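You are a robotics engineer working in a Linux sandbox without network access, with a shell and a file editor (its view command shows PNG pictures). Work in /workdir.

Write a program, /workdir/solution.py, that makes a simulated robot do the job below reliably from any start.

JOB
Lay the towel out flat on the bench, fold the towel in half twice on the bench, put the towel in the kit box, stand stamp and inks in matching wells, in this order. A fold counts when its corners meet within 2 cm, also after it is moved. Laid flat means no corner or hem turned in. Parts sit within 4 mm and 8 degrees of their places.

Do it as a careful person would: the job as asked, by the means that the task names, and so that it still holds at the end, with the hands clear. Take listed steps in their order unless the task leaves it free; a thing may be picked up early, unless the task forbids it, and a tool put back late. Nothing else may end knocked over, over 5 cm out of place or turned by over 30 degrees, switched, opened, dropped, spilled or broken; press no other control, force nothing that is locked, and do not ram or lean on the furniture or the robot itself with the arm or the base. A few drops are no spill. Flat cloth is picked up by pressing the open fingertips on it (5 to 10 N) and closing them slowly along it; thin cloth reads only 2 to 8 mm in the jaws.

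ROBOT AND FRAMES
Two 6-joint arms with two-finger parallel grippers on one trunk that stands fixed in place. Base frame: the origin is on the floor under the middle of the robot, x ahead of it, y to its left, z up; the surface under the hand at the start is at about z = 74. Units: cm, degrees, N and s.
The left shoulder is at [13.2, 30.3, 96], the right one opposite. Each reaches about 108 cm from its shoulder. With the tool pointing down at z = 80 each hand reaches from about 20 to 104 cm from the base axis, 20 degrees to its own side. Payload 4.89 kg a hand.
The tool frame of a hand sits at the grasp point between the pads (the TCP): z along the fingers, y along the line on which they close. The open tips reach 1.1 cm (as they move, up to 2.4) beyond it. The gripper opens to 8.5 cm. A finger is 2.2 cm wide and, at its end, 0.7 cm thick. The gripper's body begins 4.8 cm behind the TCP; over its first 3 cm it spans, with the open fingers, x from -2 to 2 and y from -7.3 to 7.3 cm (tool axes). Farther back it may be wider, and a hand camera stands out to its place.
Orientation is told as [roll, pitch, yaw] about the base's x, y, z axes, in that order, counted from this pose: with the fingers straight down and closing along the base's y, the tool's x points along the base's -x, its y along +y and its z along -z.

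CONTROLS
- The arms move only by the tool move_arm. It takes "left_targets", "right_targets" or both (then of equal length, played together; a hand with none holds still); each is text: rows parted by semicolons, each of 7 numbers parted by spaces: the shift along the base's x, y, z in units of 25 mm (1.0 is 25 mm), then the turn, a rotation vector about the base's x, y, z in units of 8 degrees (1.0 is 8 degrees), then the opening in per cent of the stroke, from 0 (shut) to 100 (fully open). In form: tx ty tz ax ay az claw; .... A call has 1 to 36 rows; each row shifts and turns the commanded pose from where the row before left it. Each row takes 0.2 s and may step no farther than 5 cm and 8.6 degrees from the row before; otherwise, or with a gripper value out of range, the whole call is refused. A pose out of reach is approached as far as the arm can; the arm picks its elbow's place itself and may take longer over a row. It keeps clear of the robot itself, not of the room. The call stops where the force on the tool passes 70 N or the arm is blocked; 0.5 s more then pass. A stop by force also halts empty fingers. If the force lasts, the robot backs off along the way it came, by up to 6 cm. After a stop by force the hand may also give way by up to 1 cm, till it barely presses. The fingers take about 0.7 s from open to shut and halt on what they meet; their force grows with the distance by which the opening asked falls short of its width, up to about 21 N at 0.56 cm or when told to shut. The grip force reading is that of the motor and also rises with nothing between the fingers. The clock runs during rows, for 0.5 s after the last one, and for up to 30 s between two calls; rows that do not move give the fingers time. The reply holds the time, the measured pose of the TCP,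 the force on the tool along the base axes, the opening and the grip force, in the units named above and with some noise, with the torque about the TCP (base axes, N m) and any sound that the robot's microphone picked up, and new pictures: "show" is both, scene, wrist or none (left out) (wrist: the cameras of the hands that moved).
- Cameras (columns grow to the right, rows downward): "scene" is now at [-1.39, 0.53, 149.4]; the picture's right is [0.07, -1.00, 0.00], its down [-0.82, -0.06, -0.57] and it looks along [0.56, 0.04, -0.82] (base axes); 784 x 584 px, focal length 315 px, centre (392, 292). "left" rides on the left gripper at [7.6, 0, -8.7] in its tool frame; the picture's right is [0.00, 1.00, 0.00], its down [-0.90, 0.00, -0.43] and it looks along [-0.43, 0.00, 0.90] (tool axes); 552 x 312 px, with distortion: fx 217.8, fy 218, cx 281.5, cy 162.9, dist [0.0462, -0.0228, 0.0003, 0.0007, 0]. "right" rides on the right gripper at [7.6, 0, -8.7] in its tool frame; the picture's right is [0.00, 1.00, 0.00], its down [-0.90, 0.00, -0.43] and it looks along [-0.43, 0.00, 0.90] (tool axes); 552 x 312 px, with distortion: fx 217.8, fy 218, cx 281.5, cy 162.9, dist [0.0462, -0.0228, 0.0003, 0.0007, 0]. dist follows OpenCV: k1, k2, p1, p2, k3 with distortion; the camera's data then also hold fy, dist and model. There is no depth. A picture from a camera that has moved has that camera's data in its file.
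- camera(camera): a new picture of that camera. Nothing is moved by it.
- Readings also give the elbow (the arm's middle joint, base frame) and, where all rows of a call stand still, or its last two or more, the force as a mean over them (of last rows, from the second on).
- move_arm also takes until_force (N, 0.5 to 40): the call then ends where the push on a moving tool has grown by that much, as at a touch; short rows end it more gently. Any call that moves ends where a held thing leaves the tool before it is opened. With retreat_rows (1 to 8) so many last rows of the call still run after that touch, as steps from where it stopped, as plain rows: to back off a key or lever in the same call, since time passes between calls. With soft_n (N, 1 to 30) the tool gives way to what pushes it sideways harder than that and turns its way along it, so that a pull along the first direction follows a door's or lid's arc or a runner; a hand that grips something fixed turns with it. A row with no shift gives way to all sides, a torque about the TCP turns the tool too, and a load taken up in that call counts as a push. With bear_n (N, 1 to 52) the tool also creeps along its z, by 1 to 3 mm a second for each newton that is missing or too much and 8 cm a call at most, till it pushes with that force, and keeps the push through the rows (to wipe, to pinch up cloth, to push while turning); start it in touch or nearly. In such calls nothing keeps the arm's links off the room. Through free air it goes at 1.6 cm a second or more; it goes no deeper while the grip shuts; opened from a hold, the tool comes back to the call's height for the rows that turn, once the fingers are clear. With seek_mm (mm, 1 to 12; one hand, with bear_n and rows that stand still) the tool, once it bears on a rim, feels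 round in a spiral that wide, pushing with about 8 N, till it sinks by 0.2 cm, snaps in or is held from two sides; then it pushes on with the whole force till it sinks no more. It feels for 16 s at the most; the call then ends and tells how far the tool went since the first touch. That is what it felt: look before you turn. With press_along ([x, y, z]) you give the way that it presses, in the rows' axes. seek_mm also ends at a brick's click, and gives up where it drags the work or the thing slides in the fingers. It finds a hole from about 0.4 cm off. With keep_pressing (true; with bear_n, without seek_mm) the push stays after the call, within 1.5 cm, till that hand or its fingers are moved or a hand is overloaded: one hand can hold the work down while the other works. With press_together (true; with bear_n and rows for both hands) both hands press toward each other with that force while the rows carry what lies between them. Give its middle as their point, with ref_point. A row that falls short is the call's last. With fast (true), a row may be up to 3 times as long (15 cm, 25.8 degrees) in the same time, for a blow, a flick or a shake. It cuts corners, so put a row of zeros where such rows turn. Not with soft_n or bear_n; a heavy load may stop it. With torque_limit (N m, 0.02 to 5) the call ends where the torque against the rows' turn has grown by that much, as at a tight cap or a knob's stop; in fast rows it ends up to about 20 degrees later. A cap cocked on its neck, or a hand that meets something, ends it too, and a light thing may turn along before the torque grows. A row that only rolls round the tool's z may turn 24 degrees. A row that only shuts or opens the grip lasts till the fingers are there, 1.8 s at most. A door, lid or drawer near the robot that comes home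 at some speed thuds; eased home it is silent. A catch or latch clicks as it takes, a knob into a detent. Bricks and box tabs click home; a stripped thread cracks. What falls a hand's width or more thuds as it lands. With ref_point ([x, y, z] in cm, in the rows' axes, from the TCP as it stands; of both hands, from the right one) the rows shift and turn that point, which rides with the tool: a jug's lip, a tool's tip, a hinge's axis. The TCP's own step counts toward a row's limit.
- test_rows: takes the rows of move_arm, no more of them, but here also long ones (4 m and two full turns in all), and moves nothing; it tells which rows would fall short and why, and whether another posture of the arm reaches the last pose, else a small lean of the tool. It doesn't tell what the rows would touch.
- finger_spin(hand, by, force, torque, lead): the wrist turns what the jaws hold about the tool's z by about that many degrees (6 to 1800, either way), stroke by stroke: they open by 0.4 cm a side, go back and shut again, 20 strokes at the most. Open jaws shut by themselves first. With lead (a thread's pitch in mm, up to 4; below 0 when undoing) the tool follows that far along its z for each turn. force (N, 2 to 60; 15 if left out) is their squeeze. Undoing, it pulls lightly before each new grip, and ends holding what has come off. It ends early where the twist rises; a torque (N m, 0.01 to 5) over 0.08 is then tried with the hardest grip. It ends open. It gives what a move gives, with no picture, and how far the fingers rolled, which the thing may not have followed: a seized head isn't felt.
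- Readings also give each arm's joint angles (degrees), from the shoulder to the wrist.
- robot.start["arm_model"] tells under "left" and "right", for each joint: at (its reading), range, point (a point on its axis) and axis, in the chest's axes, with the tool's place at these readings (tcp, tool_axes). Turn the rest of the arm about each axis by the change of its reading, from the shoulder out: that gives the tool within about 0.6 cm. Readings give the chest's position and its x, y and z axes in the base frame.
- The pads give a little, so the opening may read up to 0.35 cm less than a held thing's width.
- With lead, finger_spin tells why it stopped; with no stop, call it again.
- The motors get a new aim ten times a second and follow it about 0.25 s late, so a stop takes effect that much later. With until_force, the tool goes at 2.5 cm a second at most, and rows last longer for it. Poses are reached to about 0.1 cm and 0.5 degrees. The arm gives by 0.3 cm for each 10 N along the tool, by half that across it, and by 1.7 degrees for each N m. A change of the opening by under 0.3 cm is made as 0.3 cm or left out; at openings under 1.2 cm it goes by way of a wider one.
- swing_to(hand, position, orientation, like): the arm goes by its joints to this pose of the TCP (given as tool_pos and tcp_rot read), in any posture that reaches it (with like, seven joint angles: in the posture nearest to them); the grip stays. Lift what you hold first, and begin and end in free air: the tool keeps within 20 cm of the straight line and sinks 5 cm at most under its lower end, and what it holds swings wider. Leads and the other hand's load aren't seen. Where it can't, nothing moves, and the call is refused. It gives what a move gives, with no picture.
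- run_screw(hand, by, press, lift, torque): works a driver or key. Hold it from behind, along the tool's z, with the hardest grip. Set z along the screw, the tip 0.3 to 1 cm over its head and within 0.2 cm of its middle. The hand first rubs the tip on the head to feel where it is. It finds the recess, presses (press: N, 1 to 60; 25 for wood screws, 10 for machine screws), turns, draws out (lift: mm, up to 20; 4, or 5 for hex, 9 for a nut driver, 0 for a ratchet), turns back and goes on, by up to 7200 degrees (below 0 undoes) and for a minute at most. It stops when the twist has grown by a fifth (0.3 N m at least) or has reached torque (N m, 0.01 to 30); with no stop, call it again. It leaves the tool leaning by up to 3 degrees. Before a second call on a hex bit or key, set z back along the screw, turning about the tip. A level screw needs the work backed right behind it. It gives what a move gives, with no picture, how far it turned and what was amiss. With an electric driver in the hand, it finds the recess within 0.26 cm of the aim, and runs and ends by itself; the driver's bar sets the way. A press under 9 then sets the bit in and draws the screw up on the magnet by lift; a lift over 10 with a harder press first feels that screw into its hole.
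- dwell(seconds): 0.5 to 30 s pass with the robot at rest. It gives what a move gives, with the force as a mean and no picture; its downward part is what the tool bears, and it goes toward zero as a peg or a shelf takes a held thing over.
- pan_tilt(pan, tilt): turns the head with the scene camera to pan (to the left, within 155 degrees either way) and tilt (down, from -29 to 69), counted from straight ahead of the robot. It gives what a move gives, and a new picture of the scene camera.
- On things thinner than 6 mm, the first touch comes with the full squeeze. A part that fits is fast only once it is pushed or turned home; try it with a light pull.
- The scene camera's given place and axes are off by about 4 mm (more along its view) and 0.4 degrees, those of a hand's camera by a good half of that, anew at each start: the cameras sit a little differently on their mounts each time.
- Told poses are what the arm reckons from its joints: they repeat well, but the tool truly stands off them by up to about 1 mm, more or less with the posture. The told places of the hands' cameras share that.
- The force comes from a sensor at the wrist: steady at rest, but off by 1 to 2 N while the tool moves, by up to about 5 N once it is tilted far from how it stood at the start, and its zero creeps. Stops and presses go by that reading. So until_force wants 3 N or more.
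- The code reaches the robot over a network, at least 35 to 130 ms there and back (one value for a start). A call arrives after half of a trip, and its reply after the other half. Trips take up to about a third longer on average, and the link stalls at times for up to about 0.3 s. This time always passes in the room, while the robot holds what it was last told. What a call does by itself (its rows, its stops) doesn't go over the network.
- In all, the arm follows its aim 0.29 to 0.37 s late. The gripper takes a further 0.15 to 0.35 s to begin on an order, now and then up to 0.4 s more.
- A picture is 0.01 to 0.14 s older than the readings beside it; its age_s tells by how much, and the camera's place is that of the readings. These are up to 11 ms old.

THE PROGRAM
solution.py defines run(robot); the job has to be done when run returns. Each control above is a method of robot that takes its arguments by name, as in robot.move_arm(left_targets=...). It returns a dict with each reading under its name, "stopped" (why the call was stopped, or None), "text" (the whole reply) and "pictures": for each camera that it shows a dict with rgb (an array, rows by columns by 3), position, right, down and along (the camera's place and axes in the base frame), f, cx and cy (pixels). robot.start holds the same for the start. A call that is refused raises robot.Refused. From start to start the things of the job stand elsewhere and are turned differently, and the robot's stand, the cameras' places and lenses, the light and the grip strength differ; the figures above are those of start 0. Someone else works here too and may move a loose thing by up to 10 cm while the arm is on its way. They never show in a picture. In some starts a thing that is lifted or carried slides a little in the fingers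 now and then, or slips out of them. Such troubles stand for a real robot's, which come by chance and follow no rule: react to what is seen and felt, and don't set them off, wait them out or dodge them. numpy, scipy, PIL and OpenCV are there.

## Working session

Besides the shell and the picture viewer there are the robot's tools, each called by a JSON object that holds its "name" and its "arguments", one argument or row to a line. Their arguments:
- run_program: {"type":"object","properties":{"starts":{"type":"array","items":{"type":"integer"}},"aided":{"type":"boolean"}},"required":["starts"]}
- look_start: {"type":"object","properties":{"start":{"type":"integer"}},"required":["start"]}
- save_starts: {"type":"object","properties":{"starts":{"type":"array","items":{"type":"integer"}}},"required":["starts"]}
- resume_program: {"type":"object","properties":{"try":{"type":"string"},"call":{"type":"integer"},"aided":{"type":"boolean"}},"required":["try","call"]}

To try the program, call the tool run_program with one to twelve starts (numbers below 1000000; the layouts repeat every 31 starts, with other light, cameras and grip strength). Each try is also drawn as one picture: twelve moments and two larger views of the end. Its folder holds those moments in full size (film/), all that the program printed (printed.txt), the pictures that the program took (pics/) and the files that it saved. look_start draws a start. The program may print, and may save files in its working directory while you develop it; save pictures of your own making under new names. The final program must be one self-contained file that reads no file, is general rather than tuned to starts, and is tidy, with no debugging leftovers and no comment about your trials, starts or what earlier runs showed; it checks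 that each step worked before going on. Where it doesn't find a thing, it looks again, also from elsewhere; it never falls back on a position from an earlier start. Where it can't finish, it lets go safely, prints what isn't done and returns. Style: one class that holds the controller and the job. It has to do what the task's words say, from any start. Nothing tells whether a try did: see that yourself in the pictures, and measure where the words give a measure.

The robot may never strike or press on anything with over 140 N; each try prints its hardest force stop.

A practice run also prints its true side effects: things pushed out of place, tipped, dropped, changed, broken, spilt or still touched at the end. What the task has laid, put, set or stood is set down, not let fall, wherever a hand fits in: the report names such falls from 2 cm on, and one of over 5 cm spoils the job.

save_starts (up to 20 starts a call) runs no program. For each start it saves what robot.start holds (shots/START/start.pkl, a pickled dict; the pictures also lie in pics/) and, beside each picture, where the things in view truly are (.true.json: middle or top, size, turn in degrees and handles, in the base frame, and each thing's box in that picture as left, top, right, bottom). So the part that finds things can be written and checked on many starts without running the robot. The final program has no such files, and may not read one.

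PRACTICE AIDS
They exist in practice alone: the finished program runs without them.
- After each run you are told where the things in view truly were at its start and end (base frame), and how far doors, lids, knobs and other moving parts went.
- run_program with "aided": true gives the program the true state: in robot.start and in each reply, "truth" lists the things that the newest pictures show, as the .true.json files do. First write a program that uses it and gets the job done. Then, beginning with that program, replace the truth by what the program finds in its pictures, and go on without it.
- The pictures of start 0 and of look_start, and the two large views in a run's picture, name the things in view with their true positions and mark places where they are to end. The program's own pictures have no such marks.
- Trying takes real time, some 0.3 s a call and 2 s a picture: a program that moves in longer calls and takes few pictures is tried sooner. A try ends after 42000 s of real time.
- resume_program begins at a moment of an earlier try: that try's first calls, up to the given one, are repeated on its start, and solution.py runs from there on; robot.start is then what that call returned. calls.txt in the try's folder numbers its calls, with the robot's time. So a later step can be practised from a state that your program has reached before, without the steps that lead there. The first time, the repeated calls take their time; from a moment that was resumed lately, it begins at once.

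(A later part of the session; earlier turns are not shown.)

{"name": "run_program", "arguments": {
  "starts": [3,16,17,27,40,41],
  "aided": true
}}

```text
start 3: the program ran to its end; ended at 106 s after 53 calls; force stops 0; side effects: none; picture: runs/009_start3/film.png
truly, at the start (base frame, cm): towel middle [79.0, 38.4, 76.7], its own corners [[74.9, 51.4, 74.1], [85.2, 40.2, 74.1], [67.4, 31.9, 74.1], [78.8, 51.9, 77.3]], 17% lying open; bench top [82.3, -19.5, 74.0], turned -90.0 degrees; kit box top [58.8, -11.2, 74.5], turned -90.0 degrees; dot stamp middle [59.2, -36.7, 77.8], turned 178.0 degrees; red ink pot middle [67.3, -35.8, 76.9], turned -55.0 degrees; yellow ink pot middle [53.2, -38.3, 76.9], turned -82.0 degrees; green ink pot middle [46.7, -39.2, 76.9], turned -82.0 degrees; blue ink pot middle [72.8, -35.6, 76.9], turned -82.0 degrees; ink tray middle [59.8, -37.4, 74.5], turned -82.0 degrees; kit box middle [58.8, -14.5, 75.8], turned -90.0 degrees
truly, at the end (base frame, cm): towel middle [79.0, 38.4, 76.7], its own corners [[74.9, 51.4, 74.1], [85.2, 40.2, 74.1], [67.4, 31.9, 74.1], [78.8, 51.9, 77.3]], 17% lying open; bench top [82.3, -19.5, 74.0], turned -90.0 degrees; kit box top [59.0, -11.3, 74.5], turned -89.0 degrees; dot stamp middle [70.9, -26.2, 78.7], turned -172.0 degrees; red ink pot middle [67.3, -35.8, 76.9], turned -55.0 degrees; yellow ink pot middle [53.2, -38.3, 76.9], turned -82.0 degrees; green ink pot middle [46.7, -39.2, 76.9], turned -82.0 degrees; blue ink pot middle [72.8, -35.6, 76.9], turned -82.0 degrees; kit box middle [59.0, -14.6, 75.8], turned -89.0 degrees; ink tray middle [59.8, -37.4, 74.5], turned -82.0 degrees
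EXC  grip = self.pick_part(name)
  File "solution.py", line 773, in pick_part
    self.parts[name], yaw = self.find_stamp()
                            ~~~~~~~~~~~~~~~^^
  File "solution.py", line 712, in find_stamp
    raise RuntimeError("the stamp was not found")
RuntimeError: the stamp was not found

start 16: the program ran to its end; ended at 100 s after 57 calls; force stops 0; side effects: none; picture: runs/009_start16/film.png
truly, at the start (base frame, cm): towel middle [68.4, 85.1, 77.0], its own corners [[62.0, 96.3, 74.1], [74.4, 87.3, 74.1], [59.4, 74.8, 74.1], [69.8, 95.5, 79.1]], 14% lying open; bench top [72.3, 20.5, 74.0], turned -90.0 degrees; kit box top [48.8, 28.8, 74.5], turned -90.0 degrees; dot stamp middle [53.6, 0.7, 77.6], turned 176.0 degrees; red ink pot middle [60.2, 0.2, 76.9], turned -94.0 degrees; yellow ink pot middle [47.0, 1.2, 76.9], turned -94.0 degrees; green ink pot middle [40.4, 1.6, 76.9], turned -94.0 degrees; blue ink pot middle [66.8, -0.2, 76.9], turned -94.0 degrees; ink tray middle [53.6, 0.7, 74.5], turned -94.0 degrees; kit box middle [48.8, 25.5, 75.8], turned -90.0 degrees
truly, at the end (base frame, cm): towel middle [68.4, 85.1, 77.0], its own corners [[62.0, 96.3, 74.1], [74.4, 87.3, 74.1], [59.4, 74.8, 74.1], [69.8, 95.5, 79.1]], 14% lying open; bench top [72.3, 20.5, 74.0], turned -90.0 degrees; kit box top [48.1, 28.9, 74.5], turned -91.0 degrees; dot stamp middle [59.6, 14.6, 78.1], turned 179.0 degrees; red ink pot middle [60.2, 0.2, 76.9], turned -94.0 degrees; yellow ink pot middle [47.0, 1.2, 76.9], turned -94.0 degrees; green ink pot middle [40.4, 1.6, 76.9], turned -94.0 degrees; blue ink pot middle [66.8, -0.2, 76.9], turned -94.0 degrees; kit box middle [48.0, 25.6, 75.8], turned -91.0 degrees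; ink tray middle [53.6, 0.7, 74.5], turned -94.0 degrees
EXC  grip = self.pick_part(name)
  File "solution.py", line 773, in pick_part
    self.parts[name], yaw = self.find_stamp()
                            ~~~~~~~~~~~~~~~^^
  File "solution.py", line 712, in find_stamp
    raise RuntimeError("the stamp was not found")
RuntimeError: the stamp was not found

start 17: the program ran to its end; ended at 174 s after 102 calls; force stops 0; side effects: none; picture: runs/009_start17/film.png
truly, at the start (base frame, cm): towel middle [94.3, 36.6, 76.5], its own corners [[89.0, 48.9, 74.2], [100.1, 38.1, 74.1], [84.3, 32.8, 74.1], [95.1, 47.9, 77.5]], 19% lying open; bench top [102.3, -19.5, 74.0], turned -90.0 degrees; kit box top [78.8, -11.2, 74.5], turned -90.0 degrees; dot stamp middle [82.3, -36.9, 77.6], turned 173.0 degrees; red ink pot middle [88.9, -37.7, 76.9], turned -97.0 degrees; yellow ink pot middle [75.8, -36.0, 76.9], turned -97.0 degrees; green ink pot middle [69.3, -35.2, 76.9], turned -97.0 degrees; blue ink pot middle [95.2, -37.4, 76.9], turned -163.0 degrees; ink tray middle [82.3, -36.9, 74.5], turned -97.0 degrees; kit box middle [78.8, -14.5, 75.8], turned -90.0 degrees
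truly, at the end (base frame, cm): towel middle [94.3, 36.6, 76.5], its own corners [[89.0, 48.9, 74.2], [100.1, 38.1, 74.1], [84.3, 32.8, 74.1], [95.1, 47.9, 77.5]], 19% lying open; bench top [102.3, -19.5, 74.0], turned -90.0 degrees; kit box top [78.8, -11.2, 74.5], turned -90.0 degrees; dot stamp middle [89.8, -25.4, 77.6], turned -180.0 degrees; red ink pot middle [84.0, -25.4, 76.9], turned -98.0 degrees; yellow ink pot middle [78.6, -25.3, 76.9], turned -97.0 degrees; green ink pot middle [73.3, -25.4, 76.9], turned -98.0 degrees; blue ink pot middle [67.9, -25.4, 76.9], turned -168.0 degrees; kit box middle [78.8, -14.5, 75.8], turned -90.0 degrees; ink tray middle [82.3, -36.9, 74.5], turned -97.0 degrees

start 27: the program ran to its end; ended at 193 s after 106 calls; force stops 0; side effects: none; picture: runs/009_start27/film.png
truly, at the start (base frame, cm): towel middle [68.1, 37.6, 76.2], its own corners [[67.6, 50.8, 74.1], [73.5, 36.9, 74.1], [51.5, 34.9, 74.1], [74.1, 46.7, 74.1]], 20% lying open; bench top [82.3, -19.5, 74.0], turned -90.0 degrees; kit box top [58.8, -11.2, 74.5], turned -90.0 degrees; dot stamp middle [61.0, -39.8, 77.6], turned -78.0 degrees; red ink pot middle [67.8, -39.9, 76.9], turned 178.0 degrees; yellow ink pot middle [53.5, -39.3, 76.9], turned -89.0 degrees; green ink pot middle [46.9, -39.4, 76.9], turned -89.0 degrees; blue ink pot middle [73.7, -39.8, 76.9], turned 107.0 degrees; ink tray middle [60.1, -39.1, 74.5], turned -89.0 degrees; kit box middle [58.8, -14.5, 75.8], turned -90.0 degrees; yellow t-shirt middle [77.0, -77.5, 76.2], its own corners (two of the hem, then the upper outer ends) [[71.9, -79.8, 74.3], [77.4, -76.9, 74.2], [80.2, -83.7, 74.1], [72.6, -66.0, 74.1]], the middle of its top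 edge [81.5, -74.0, 74.2], 22% lying open
truly, at the end (base frame, cm): towel middle [68.1, 37.6, 76.2], its own corners [[67.6, 50.8, 74.1], [73.5, 36.9, 74.1], [51.5, 34.9, 74.1], [74.1, 46.7, 74.1]], 20% lying open; bench top [82.3, -19.5, 74.0], turned -90.0 degrees; kit box top [57.5, -11.1, 74.5], turned -91.0 degrees; dot stamp middle [69.5, -25.6, 77.7], turned -91.0 degrees; red ink pot middle [62.5, -25.5, 76.9], turned 173.0 degrees; yellow ink pot middle [57.1, -25.3, 76.9], turned -88.0 degrees; green ink pot middle [51.7, -25.2, 76.9], turned -88.0 degrees; blue ink pot middle [46.3, -25.0, 76.9], turned 107.0 degrees; kit box middle [57.5, -14.4, 75.8], turned -91.0 degrees; ink tray middle [60.1, -39.1, 74.5], turned -89.0 degrees

start 40: the program ran to its end; ended at 199 s after 106 calls; force stops 0; side effects: none; picture: runs/009_start40/film.png
truly, at the start (base frame, cm): towel middle [85.5, 32.2, 76.3], its own corners [[83.4, 45.7, 74.1], [91.1, 31.9, 74.1], [71.7, 27.0, 74.1], [89.0, 45.2, 74.7]], 20% lying open; bench top [92.3, -29.5, 74.0], turned -90.0 degrees; kit box top [68.8, -21.2, 74.5], turned -90.0 degrees; dot stamp middle [72.2, -46.3, 77.6], turned -174.0 degrees; red ink pot middle [78.8, -45.6, 76.9], turned -84.0 degrees; yellow ink pot middle [65.6, -47.0, 76.9], turned -84.0 degrees; green ink pot middle [59.1, -47.8, 76.9], turned -84.0 degrees; blue ink pot middle [85.3, -44.9, 76.9], turned -84.0 degrees; ink tray middle [72.2, -46.3, 74.5], turned -84.0 degrees; kit box middle [68.8, -24.5, 75.8], turned -90.0 degrees
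truly, at the end (base frame, cm): towel middle [85.5, 32.2, 76.3], its own corners [[83.4, 45.7, 74.1], [91.1, 31.9, 74.1], [71.7, 27.0, 74.1], [89.0, 45.2, 74.7]], 20% lying open; bench top [92.3, -29.5, 74.0], turned -90.0 degrees; kit box top [67.8, -20.9, 74.5], turned -91.0 degrees; dot stamp middle [79.3, -35.2, 78.1], turned 179.0 degrees; red ink pot middle [72.8, -35.2, 76.9], turned -85.0 degrees; yellow ink pot middle [67.5, -35.0, 76.9], turned -83.0 degrees; green ink pot middle [62.1, -35.0, 76.9], turned -84.0 degrees; blue ink pot middle [56.6, -34.9, 76.9], turned -83.0 degrees; kit box middle [67.8, -24.2, 75.8], turned -91.0 degrees; ink tray middle [72.2, -46.3, 74.5], turned -84.0 degrees

start 41: the program ran to its end; ended at 79 s after 52 calls; force stops 0; side effects: none; picture: runs/009_start41/film.png
truly, at the start (base frame, cm): towel middle [85.7, 27.0, 76.7], its own corners [[83.1, 39.9, 74.1], [91.9, 27.6, 74.1], [73.6, 20.6, 74.1], [87.4, 39.4, 76.0]], 18% lying open; bench top [92.3, -29.5, 74.0], turned -90.0 degrees; kit box top [68.8, -21.2, 74.5], turned -90.0 degrees; dot stamp middle [69.6, -46.9, 77.6], turned 172.0 degrees; red ink pot middle [76.1, -47.9, 76.9], turned -98.0 degrees; yellow ink pot middle [63.0, -46.0, 76.9], turned -98.0 degrees; green ink pot middle [56.5, -45.0, 76.9], turned -98.0 degrees; blue ink pot middle [82.6, -48.8, 76.9], turned -98.0 degrees; ink tray middle [69.6, -46.9, 74.5], turned -98.0 degrees; kit box middle [68.8, -24.5, 75.8], turned -90.0 degrees
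truly, at the end (base frame, cm): towel middle [85.7, 27.0, 76.7], its own corners [[83.1, 39.9, 74.1], [91.9, 27.6, 74.1], [73.6, 20.6, 74.1], [87.4, 39.4, 76.0]], 18% lying open; bench top [92.3, -29.5, 74.0], turned -90.0 degrees; kit box top [68.2, -21.2, 74.5], turned -91.0 degrees; dot stamp middle [79.8, -35.6, 78.1], turned 179.0 degrees; red ink pot middle [76.1, -47.9, 76.9], turned -98.0 degrees; yellow ink pot middle [63.0, -46.0, 76.9], turned -98.0 degrees; green ink pot middle [56.5, -45.0, 76.9], turned -98.0 degrees; blue ink pot middle [82.6, -48.8, 76.9], turned -98.0 degrees; kit box middle [68.2, -24.5, 75.8], turned -91.0 degrees; ink tray middle [69.6, -46.9, 74.5], turned -98.0 degrees
EXC  grip = self.pick_part(name)
  File "solution.py", line 773, in pick_part
    self.parts[name], yaw = self.find_stamp()
                            ~~~~~~~~~~~~~~~^^
  File "solution.py", line 712, in find_stamp
    raise RuntimeError("the stamp was not found")
RuntimeError: the stamp was not found
```

```bash
cd /workdir && sed -n 16,50p runs/009_start17/log.txt | cut -c1-170; echo; sed -n 16,34p runs/009_start41/log.txt | cut -c1-170; cd dev; python3 - <<'E'
from vis import *
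from core import *
ims=[]
for r in(17,41,3,40):
    S=[s for s in replay(f'../runs/009_start{r}') if s.cam=='right' and 20<s.n<42]
    for s in S[:1]+S[-1:]:
        b=np.array(s.T['kit box']['centre'][:2]); j=s.j
        rgb,v=j.sample(s.p,j.grid_around(b+[9,-10.85],7,.035,WELL_Z)); a=np.clip(rgb,0,255).astype(np.uint8)[::-1,::-1,::-1].copy()
        for x in(9,11,13): cv2.line(a,(0,int((16-x)/.035)),(60,int((16-x)/.035)),(255,0,0))
        ims.append(a)
mont(ims,'../tmp/a.png',4)
E
```

```text
16 t14 r15 pick_part/find_stamp/view_from right 
17 t19 r18 pick_part/clasp/travel  r[82.3,-36.7,82.0,-3.2,-0.1,0.1] F[-0.2,0.4,0.5] w6.03 
18 t22 r20 seat/pick_part/clasp  r[82.3,-36.9,75.7,-3.2,-0.1,0.0] F[-0.1,0.2,-0.1] w6.01 
19 t25 r23 pick_part/clasp/close_slowly  r[82.3,-36.9,75.8,-2.7,-0.1,0.0] F[-0.7,-0.2,0.1] w3.8 
20 t26 r23 seat/pick_part/set_jaws  r[82.3,-36.9,75.8,-2.7,-0.1,0.0] F[-0.5,-0.1,0.0] w4.76 
21 t28 r25 seat/pick_part/clasp  r[82.3,-36.9,78.1,-3.2,-0.1,0.0] F[0.4,0.4,-0.7] w4.76 
22 t30 r26 pick_part/clasp/close_slowly  r[82.3,-36.9,78.1,-3.2,-0.1,0.0] F[0.5,0.3,-0.5] w2.55 
23 t33 r28 find_well/view_from/travel  r[91.5,-25.2,87.0,0.1,0.2,-0.1] F[-0.2,-0.3,-0.7] w2.55 
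24 t33 r29 seat/find_well/view_from right 
25 t35 r30 seat/lower_into  r[89.5,-25.3,81.9,0.1,0.2,-0.1] F[-0.2,0.0,-0.2] w2.55 
26 t38 r32 seat/lower_into  r[89.6,-25.3,79.4,0.1,0.3,-0.1] F[1.2,0.3,-0.3] w2.55 stopped in row 12 (right hand): the force on the tool changed by as much as was asked; t
27 t44 r39 seat/lower_into  r[89.7,-25.4,78.0,0.0,-0.9,-0.3] F[0.3,0.6,0.8] w2.55 stopped in row 3 (right hand): it sank and bears again, or is held from two sides; the c
28 t46 r40 seat/set_jaws  r[89.7,-25.4,78.0,0.0,-0.9,-0.3] F[-0.5,0.5,-0.5] w3.35 
29 t47 r41 seat  r[89.7,-25.4,83.4,0.0,-0.7,-0.2] F[0.2,0.1,-0.6] w3.35 
30 t48 r41 seat/top_felt/travel  r[89.5,-25.3,83.4,0.0,-0.3,0.0] F[-0.1,0.2,-0.8] w3.35 
31 t50 r42 seat/top_felt/set_jaws  r[89.6,-25.3,83.4,0.0,0.2,0.2] F[0.2,0.2,-1.0] w0.0 
32 t52 r45 seat/top_felt  r[89.5,-25.3,80.8,-0.0,-0.3,0.0] F[0.1,0.2,0.3] w0.0 stopped in row 12 (right hand): the force on the tool changed by as much as was asked; the
33 t54 r46 seat/top_felt  r[89.5,-25.3,84.0,-0.0,-0.1,0.0] F[-0.4,-0.6,-1.0] w0.0 
34 t54 r46  right 
SEATED stamp [ 11.  -10.9   1.8] -180.0 0
35 t55 r47 seat/set_jaws  r[89.5,-25.3,84.0,0.0,-0.1,0.0] F[-0.4,-0.4,-0.5] w8.53 
36 t57 r49 find_pot/view_from/travel  r[96.4,-37.7,83.0,0.0,-0.1,0.0] F[-0.4,-0.1,-0.3] w8.53 
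37 t57 r49 pick_part/find_pot/view_from right 
38 t59 r50 pick_part/clasp/travel  r[88.9,-37.7,82.0,-0.1,0.4,-0.3] F[0.9,-0.6,-0.8] w5.85 
39 t62 r52 seat/pick_part/clasp  r[89.0,-37.8,76.9,0.5,-0.3,-0.0] F[0.1,0.3,0.0] w5.85 
40 t64 r55 pick_part/clasp/close_slowly  r[89.0,-37.8,76.9,0.5,-0.3,-0.0] F[0.1,0.4,0.1] w3.48 
41 t66 r57 find_well/view_from/travel  r[91.5,-25.2,87.0,0.0,0.3,0.1] F[-0.1,0.0,-0.4] w3.48 
42 t66 r58 seat/find_well/view_from right 
43 t69 r60 seat/lower_into  r[84.1,-25.5,80.6,0.0,-0.1,-0.1] F[-0.8,-0.2,-0.2] w3.48 
44 t73 r64 seat/lower_into  r[84.1,-25.4,76.9,0.0,-0.1,-0.1] F[0.1,0.2,0.3] w3.48 stopped in row 16 (right hand): the force on the tool changed by as much as was asked; t
45 t74 r65 seat/set_jaws  r[84.1,-25.4,76.9,0.0,-0.1,-0.1] F[0.1,0.2,0.5] w4.32 
46 t76 r67 seat  r[84.1,-25.4,82.1,0.0,-0.1,-0.1] F[-0.1,0.1,-0.1] w4.32 
47 t77 r68 seat/top_felt/travel  r[84.1,-25.4,82.0,0.0,-0.1,-0.1] F[0.1,0.0,0.0] w4.32 
48 t79 r69 seat/top_felt/set_jaws  r[84.1,-25.4,82.0,0.0,0.1,0.2] F[-0.1,-0.5,-0.7] w0.0 
49 t82 r71 seat/top_felt  r[84.1,-25.4,79.4,0.0,0.0,0.2] F[-0.4,0.4,-0.1] w0.0 stopped in row 12 (right hand): the force on the tool changed by as much as was asked; the

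16 t15 r15 pick_part/find_stamp/view_from right 
17 t19 r18 pick_part/clasp/travel  r[69.4,-46.7,82.1,-8.8,-0.1,0.1] F[0.1,0.9,0.4] w6.05 
18 t23 r21 seat/pick_part/clasp  r[69.4,-46.7,75.7,-8.7,0.0,-0.4] F[0.0,0.5,0.9] w6.0 
19 t26 r23 pick_part/clasp/close_slowly  r[69.4,-46.7,75.7,-8.7,0.0,-0.4] F[-0.1,0.4,1.1] w3.8 
20 t27 r24 seat/pick_part/set_jaws  r[69.4,-46.7,75.7,-8.7,0.0,-0.4] F[0.1,0.2,0.6] w4.81 
21 t29 r25 seat/pick_part/clasp  r[69.4,-46.7,78.1,-9.2,-0.2,0.0] F[0.2,0.5,-0.3] w4.81 
22 t32 r27 pick_part/clasp/close_slowly  r[69.4,-46.7,78.1,-9.2,-0.2,0.1] F[-0.2,0.6,-0.3] w2.55 
23 t34 r29 find_well/view_from/travel  r[81.5,-35.2,87.0,-0.3,-0.0,-0.1] F[-0.8,0.6,-0.3] w2.55 
24 t34 r30 seat/find_well/view_from right 
25 t36 r31 seat/lower_into  r[79.5,-35.3,81.9,0.2,0.1,-0.1] F[0.2,0.9,-0.2] w2.55 
26 t39 r33 seat/lower_into  r[79.5,-35.3,79.4,0.2,0.0,-0.1] F[0.1,0.6,-0.1] w2.55 stopped in row 11 (right hand): the force on the tool changed by as much as was asked; t
27 t47 r41 seat/lower_into  r[80.1,-35.6,78.3,0.1,0.1,0.2] F[-0.3,0.2,1.2] w2.55 stopped in row 3 (right hand): it sank and bears again, or is held from two sides; the co
28 t48 r42 seat/set_jaws  r[80.1,-35.6,78.3,0.1,0.1,0.2] F[0.4,0.4,-0.2] w3.4 
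29 t50 r43 seat  r[80.1,-35.6,83.4,0.1,0.1,0.2] F[-0.2,1.1,-0.6] w3.4 
30 t51 r44 seat/top_felt/travel  r[79.5,-35.2,83.4,0.1,0.1,0.2] F[0.2,1.0,0.1] w3.4 
31 t52 r45 seat/top_felt/set_jaws  r[79.5,-35.2,83.4,0.1,0.1,0.2] F[0.2,1.2,0.0] w0.0 
32 t55 r47 seat/top_felt  r[79.4,-35.3,81.2,0.1,0.1,0.2] F[-0.8,0.1,1.5] w0.0 stopped in row 11 (right hand): the force on the tool changed by as much as was asked; the
33 t56 r48 seat/top_felt  r[79.5,-35.3,84.0,0.1,-0.1,-0.5] F[-0.4,0.7,-0.4] w0.0 
34 t58 r49 seat/set_jaws  r[79.5,-35.3,84.0,0.1,-0.1,-0.5] F[0.1,0.7,-0.7] w8.51 Traceback (most recent call last):
  File "<stdin>", line 8, in <module>
  File "/workdir/dev/core.py", line 372, in sample
    pixels = np.nan_to_num(self.project(picture, points), nan=-9.0).astype(np.float32)
                           ~~~~~~~~~~~~^^^^^^^^^^^^^^^^^
  File "/workdir/dev/core.py", line 360, in project
    local = (np.asarray(points, float) - picture.position) @ picture.axes.T
             ~~~~~~~~~~^^^^^^^^^^^^^^^
TypeError: float() argument must be a string or a real number, not 'types.SimpleNamespace'
```

View /workdir/tmp/a.png

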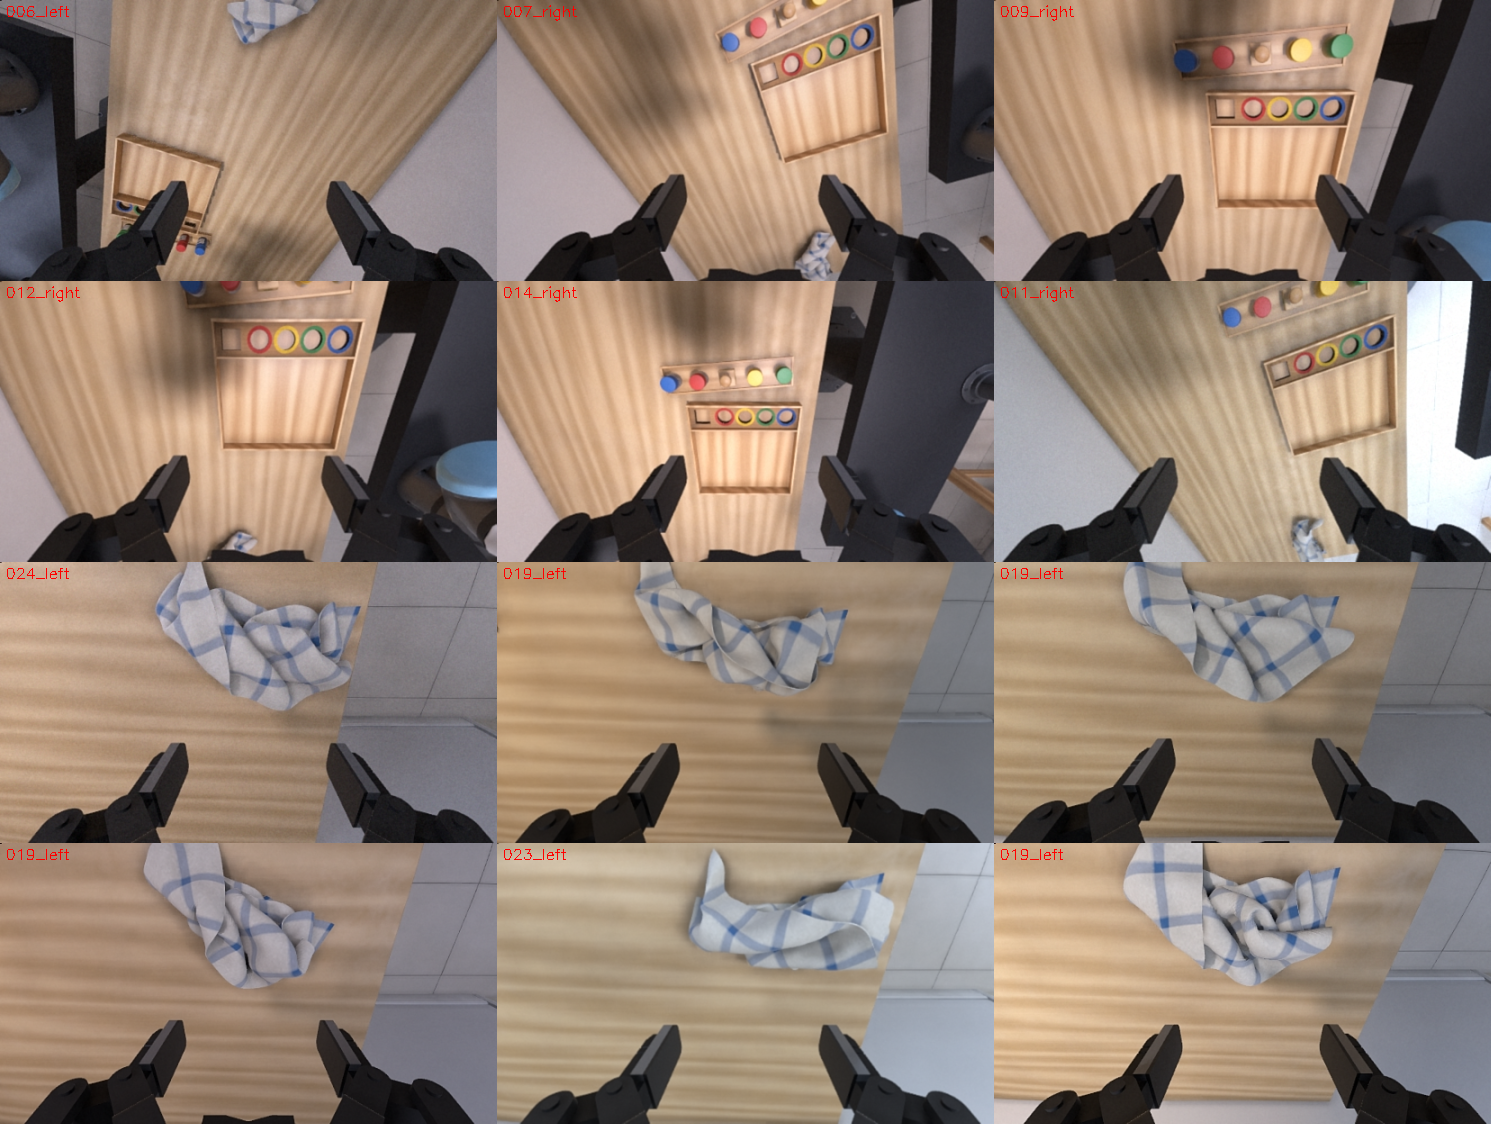

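```bash
cd /workdir/dev; rm ../tmp/a.png; python3 - <<'E'
from vis import *
from core import *
ims=[]
for r in(17,41,3,40):
    S=[s for s in replay(f'../runs/009_start{r}') if s.cam=='right' and 20<s.n<42]
    for s in S[:1]+S[-1:]:
        b=np.array(s.T['kit box']['centre'][:2]); j=s.j
        rgb,v=j.sample(s.p,j.grid_around(b+[9,-10.85],7,.04,WELL_Z).points); a=np.clip(rgb,0,255).astype(np.uint8)[::-1,::-1,::-1].copy()
        for x in(9,11,13): cv2.line(a,(0,int((16-x)/.04)),(90,int((16-x)/.04)),(255,0,0))
        ims.append(a)
mont(ims,'../tmp/a.png',4)
E
grep -h SEATED ../runs/009*/log.txt
```

```text
SEATED stamp [ 11.  -10.9   1.8] -180.0 0
SEATED red [  5.2 -10.9   1.1] -98.0 0
SEATED yellow [ -0.2 -10.8   1.1] -97.0 0
SEATED green [ -5.5 -10.9   1.1] -98.0 0
SEATED blue [-10.9 -10.9   1.1] -168.0 0
SEATED stamp [ 11.9 -11.2   1.9] -91.0 53
SEATED red [  5.  -11.1   1.1] 173.0 0
SEATED yellow [ -0.4 -10.9   1.1] -88.0 0
SEATED green [ -5.8 -10.8   1.1] -88.0 0
SEATED blue [-11.2 -10.6   1.1] 107.0 0
SEATED stamp [ 11.5 -11.    2.3] 179.0 20
SEATED red [  5.  -11.    1.1] -85.0 0
SEATED yellow [ -0.3 -10.8   1.1] -83.0 0
SEATED green [ -5.7 -10.8   1.1] -84.0 0
SEATED blue [-11.2 -10.7   1.1] -83.0 0
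```

View /workdir/tmp/a.png

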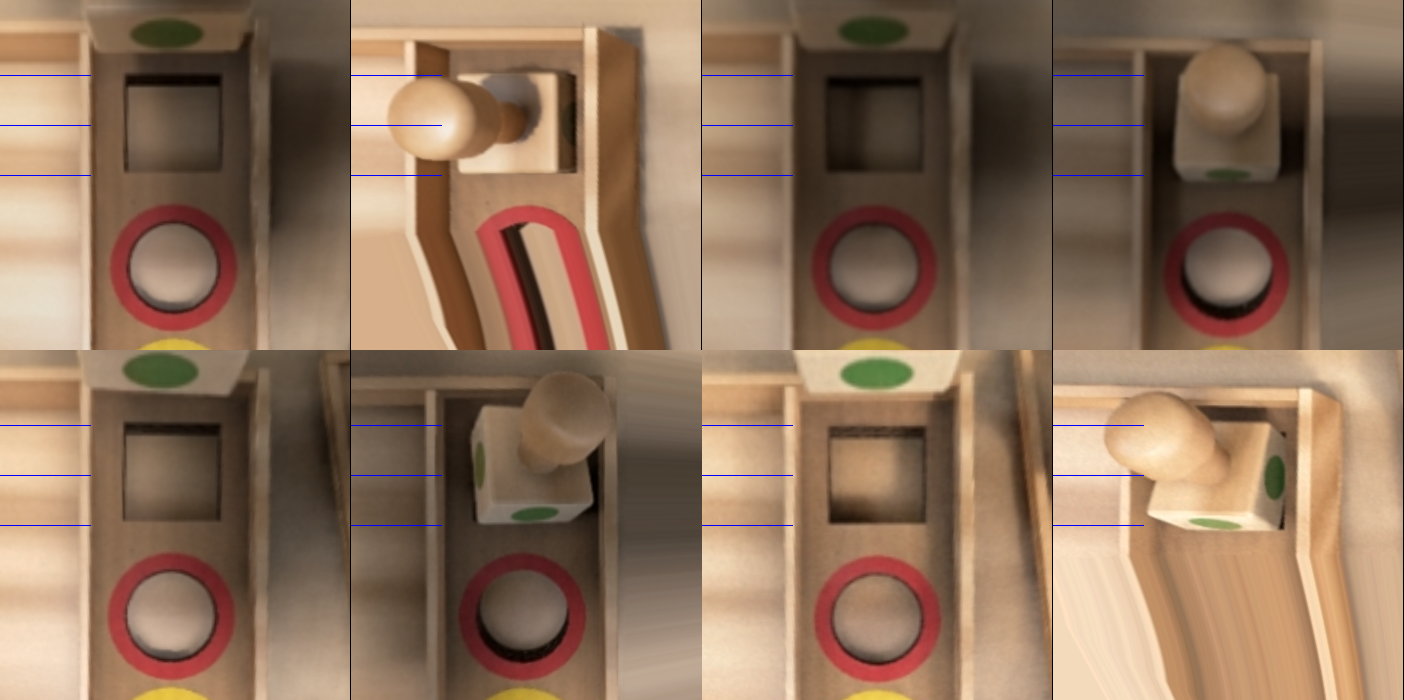

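```bash
cd /workdir && python3 - <<'E'
s=open('src/70_parts.py').read()
a=s.index('    def find_well(self, name):')
s=s[:a]+'''    def find_well(self, name):
        """Look straight down on a well's ring; the stamp's well lies beyond the red one."""
        for _ in range(3):
            ink = "red" if name == "stamp" else name
            ring = self.box.wells[ink]
            picture = self.view_from(ring, 9, self.heading(self.box.along))
            found = self.round_things(picture, self.grid_around(ring, 5, 0.03, WELL_Z), ink,
                                      RING_RADIUS, True)
            if found is not None and self.gap(found, ring) < 0.6:
                return self.box.wells[name] + found - ring
            self.find_box()
        raise RuntimeError(f"the well for the {name} was not found")

    def finger_room(self, name, yaw):
        """How far from a part's middle the fingers are clear of other parts and box walls."""
        for reach in np.arange(2.0, 5.0, 0.2):
            fingers = self.parts[name] + np.outer([-reach, reach], self.toward(yaw + 90))
            if (abs(self.depth_in_box(fingers)).min() < 0.5
                    or any(self.gap(finger, place) < 2.1 for finger in fingers
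                           for other, place in self.parts.items() if other != name)):
                break
        return reach

    def clasp(self, point, height, yaw, size, play=2.0):
        """Come down round a part and shut the right hand.  True if it feels the right size."""
        pose = self.at(point, TRAY_Z + height, yaw)
        self.travel({"right": self.shifted(pose, z=TRAY_Z + 7)}, over=TRAY_Z + 7, opening=size + play)
        if not self.move({"right": [pose]}, step=1.0, until_force=5):
            return False
        openings = [*np.linspace(size + play, size - 0.6, 7)[1:], 0, 0]
        self.opening["right"] = 0.0
        self.send({"right": [[0, 0, 0.004 * (-1) ** row, 0, 0, 0, 100 * opening / STROKE]
                             for row, opening in enumerate(openings)]})
        return abs(self.width("right") - size + 0.05) < 0.3

    def let_go_of_part(self):
        self.set_jaws(["right"], min(self.width("right") + 0.6, STROKE))
        self.go({"right": [self.shifted(self.pose("right"), z=TRAY_Z + 9)]}, step=2.0)

    def pick_stamp(self):
        """Grip the stamp's block, after a crosswise squeeze that centres it in the hand."""
        self.parts["stamp"], yaw = self.find_stamp()
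        upright = self.heading(self.box.along)
        yaw = upright + self.wrap(yaw - upright, 90)
        yaw, crosswise = sorted((yaw, yaw + 90), key=lambda a: -min(self.finger_room("stamp", a), 3.8))
        if self.finger_room("stamp", crosswise) > 3.1:
            self.clasp(self.parts["stamp"], 1.6, crosswise, STAMP_SIDE, play=1.1)
            self.parts["stamp"] = self.pose("right")[:2]
            self.let_go_of_part()
        return self.clasp(self.parts["stamp"], GRIP_HEIGHT["stamp"], yaw, STAMP_SIDE)

    def pick_pot(self, ink):
        self.parts[ink] = self.find_pot(ink)
        yaw = max(self.heading(self.box.along) + np.array([0, 20, -20, 45, -45, 90]),
                  key=lambda a: min(self.finger_room(ink, a), 3.8))
        return self.clasp(self.parts[ink], GRIP_HEIGHT[ink], yaw, 2 * CAP_RADIUS)

    def set_down(self, name, goal):
        """Carry the held part just clear of all else, and lower it until it touches."""
        start = self.pose("right")
        way = np.linspace(start[:2], goal[:2], 20)
        tops = [PART_HEIGHT[other] for other, place in self.parts.items()
                if other != name and np.linalg.norm(way - place, axis=1).min() < 5.2]
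        z = TRAY_Z + GRIP_HEIGHT[name] + max([BOX_DEPTH, *tops]) + 1.3
        self.go({"right": [self.shifted(start, z=z)]}, step=2.0)
        self.go({"right": [self.shifted(goal, z=z)]}, step=3.0)
        self.move({"right": [self.shifted(goal, z=goal[2] + 2.5), self.shifted(goal, z=goal[2] - 0.8)]},
                  step=0.35, until_force=3.5)

    def insert(self, name, well):
        """Put the held part into its well; if it won't go in, put it back where it stood."""
        home = self.pose("right")
        deep = max(TRAY_Z + GRIP_HEIGHT[name], WELL_Z - 0.4) + 0.8
        self.set_down(name, self.at(well, TRAY_Z + GRIP_HEIGHT[name], self.heading(self.box.along)))
        if self.pose("right")[2] > deep:
            self.send({"right": [[0] * 7] * 3}, bear_n=6, seek_mm=3)
        if self.pose("right")[2] > deep:
            self.set_down(name, home)
            return False
        self.parts[name] = self.pose("right")[:2]
        return True

    def top_felt(self, point, expected):
        """The height at which the shut fingertips meet something under them."""
        pose = self.at(point, expected + 2.6, self.pose("right")[3])
        self.go({"right": [pose]}, opening=0.0)
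        self.move({"right": [self.shifted(pose, z=expected - 0.8)]}, step=0.3, until_force=4)
        felt = self.pose("right")[2]
        self.go({"right": [self.shifted(pose, z=BENCH_Z + 10)]})
        return felt

    def seat(self, name):
        """Stand the stamp or a pot in its well, and feel that it is down."""
        top = TRAY_Z + PART_HEIGHT[name]
        for _ in range(4):
            self.opening["right"] = STROKE
            well = self.find_well(name)
            held = self.pick_stamp() if name == "stamp" else self.pick_pot(name)
            placed = held and self.insert(name, well)
            self.let_go_of_part()
            if placed and abs(self.top_felt(self.parts[name], top) - top) < 0.3:
                return
        raise RuntimeError(f"the {name} is not in its well")

'''
open('src/70_parts.py','w').write(s)
s=open('src/00_head.py').read()
s=s.replace('''INKS = ("red", "yellow", "green", "blue")
''','''INKS = ("red", "yellow", "green", "blue")
PART_HEIGHT = {"stamp": STAMP_HEIGHT, **dict.fromkeys(INKS, POT_HEIGHT)}
GRIP_HEIGHT = {"stamp": 1.1, **dict.fromkeys(INKS, 2.4)}    # fingertips above a part's foot
''').replace("BOX_HALF = 14.5","BOX_HALF, BOX_DEPTH = 14.5, 3.1").replace("WELL_PITCH = 5.4","WELL_PITCH, STAMP_PITCH = 5.4, 5.8")
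open('src/00_head.py','w').write(s)
s=open('src/30_survey.py').read()
s=s.replace('''        wells = {name: middle + (2.5 - rank) * WELL_PITCH * along
                 for rank, name in enumerate(("stamp", *INKS))}
''','''        wells = {ink: middle + (1.5 - rank) * WELL_PITCH * along for rank, ink in enumerate(INKS)}
        wells["stamp"] = wells["red"] + STAMP_PITCH * along
''')
open('src/30_survey.py','w').write(s)
E
sed -i "s/print('EXC',traceback.format_exc()\[-300:\])/print('EXC',traceback.format_exc()[-120:])/" dev/harness.py; dev/build.sh dev/harness.py dev/w2.py
```

```text
(no output)
```

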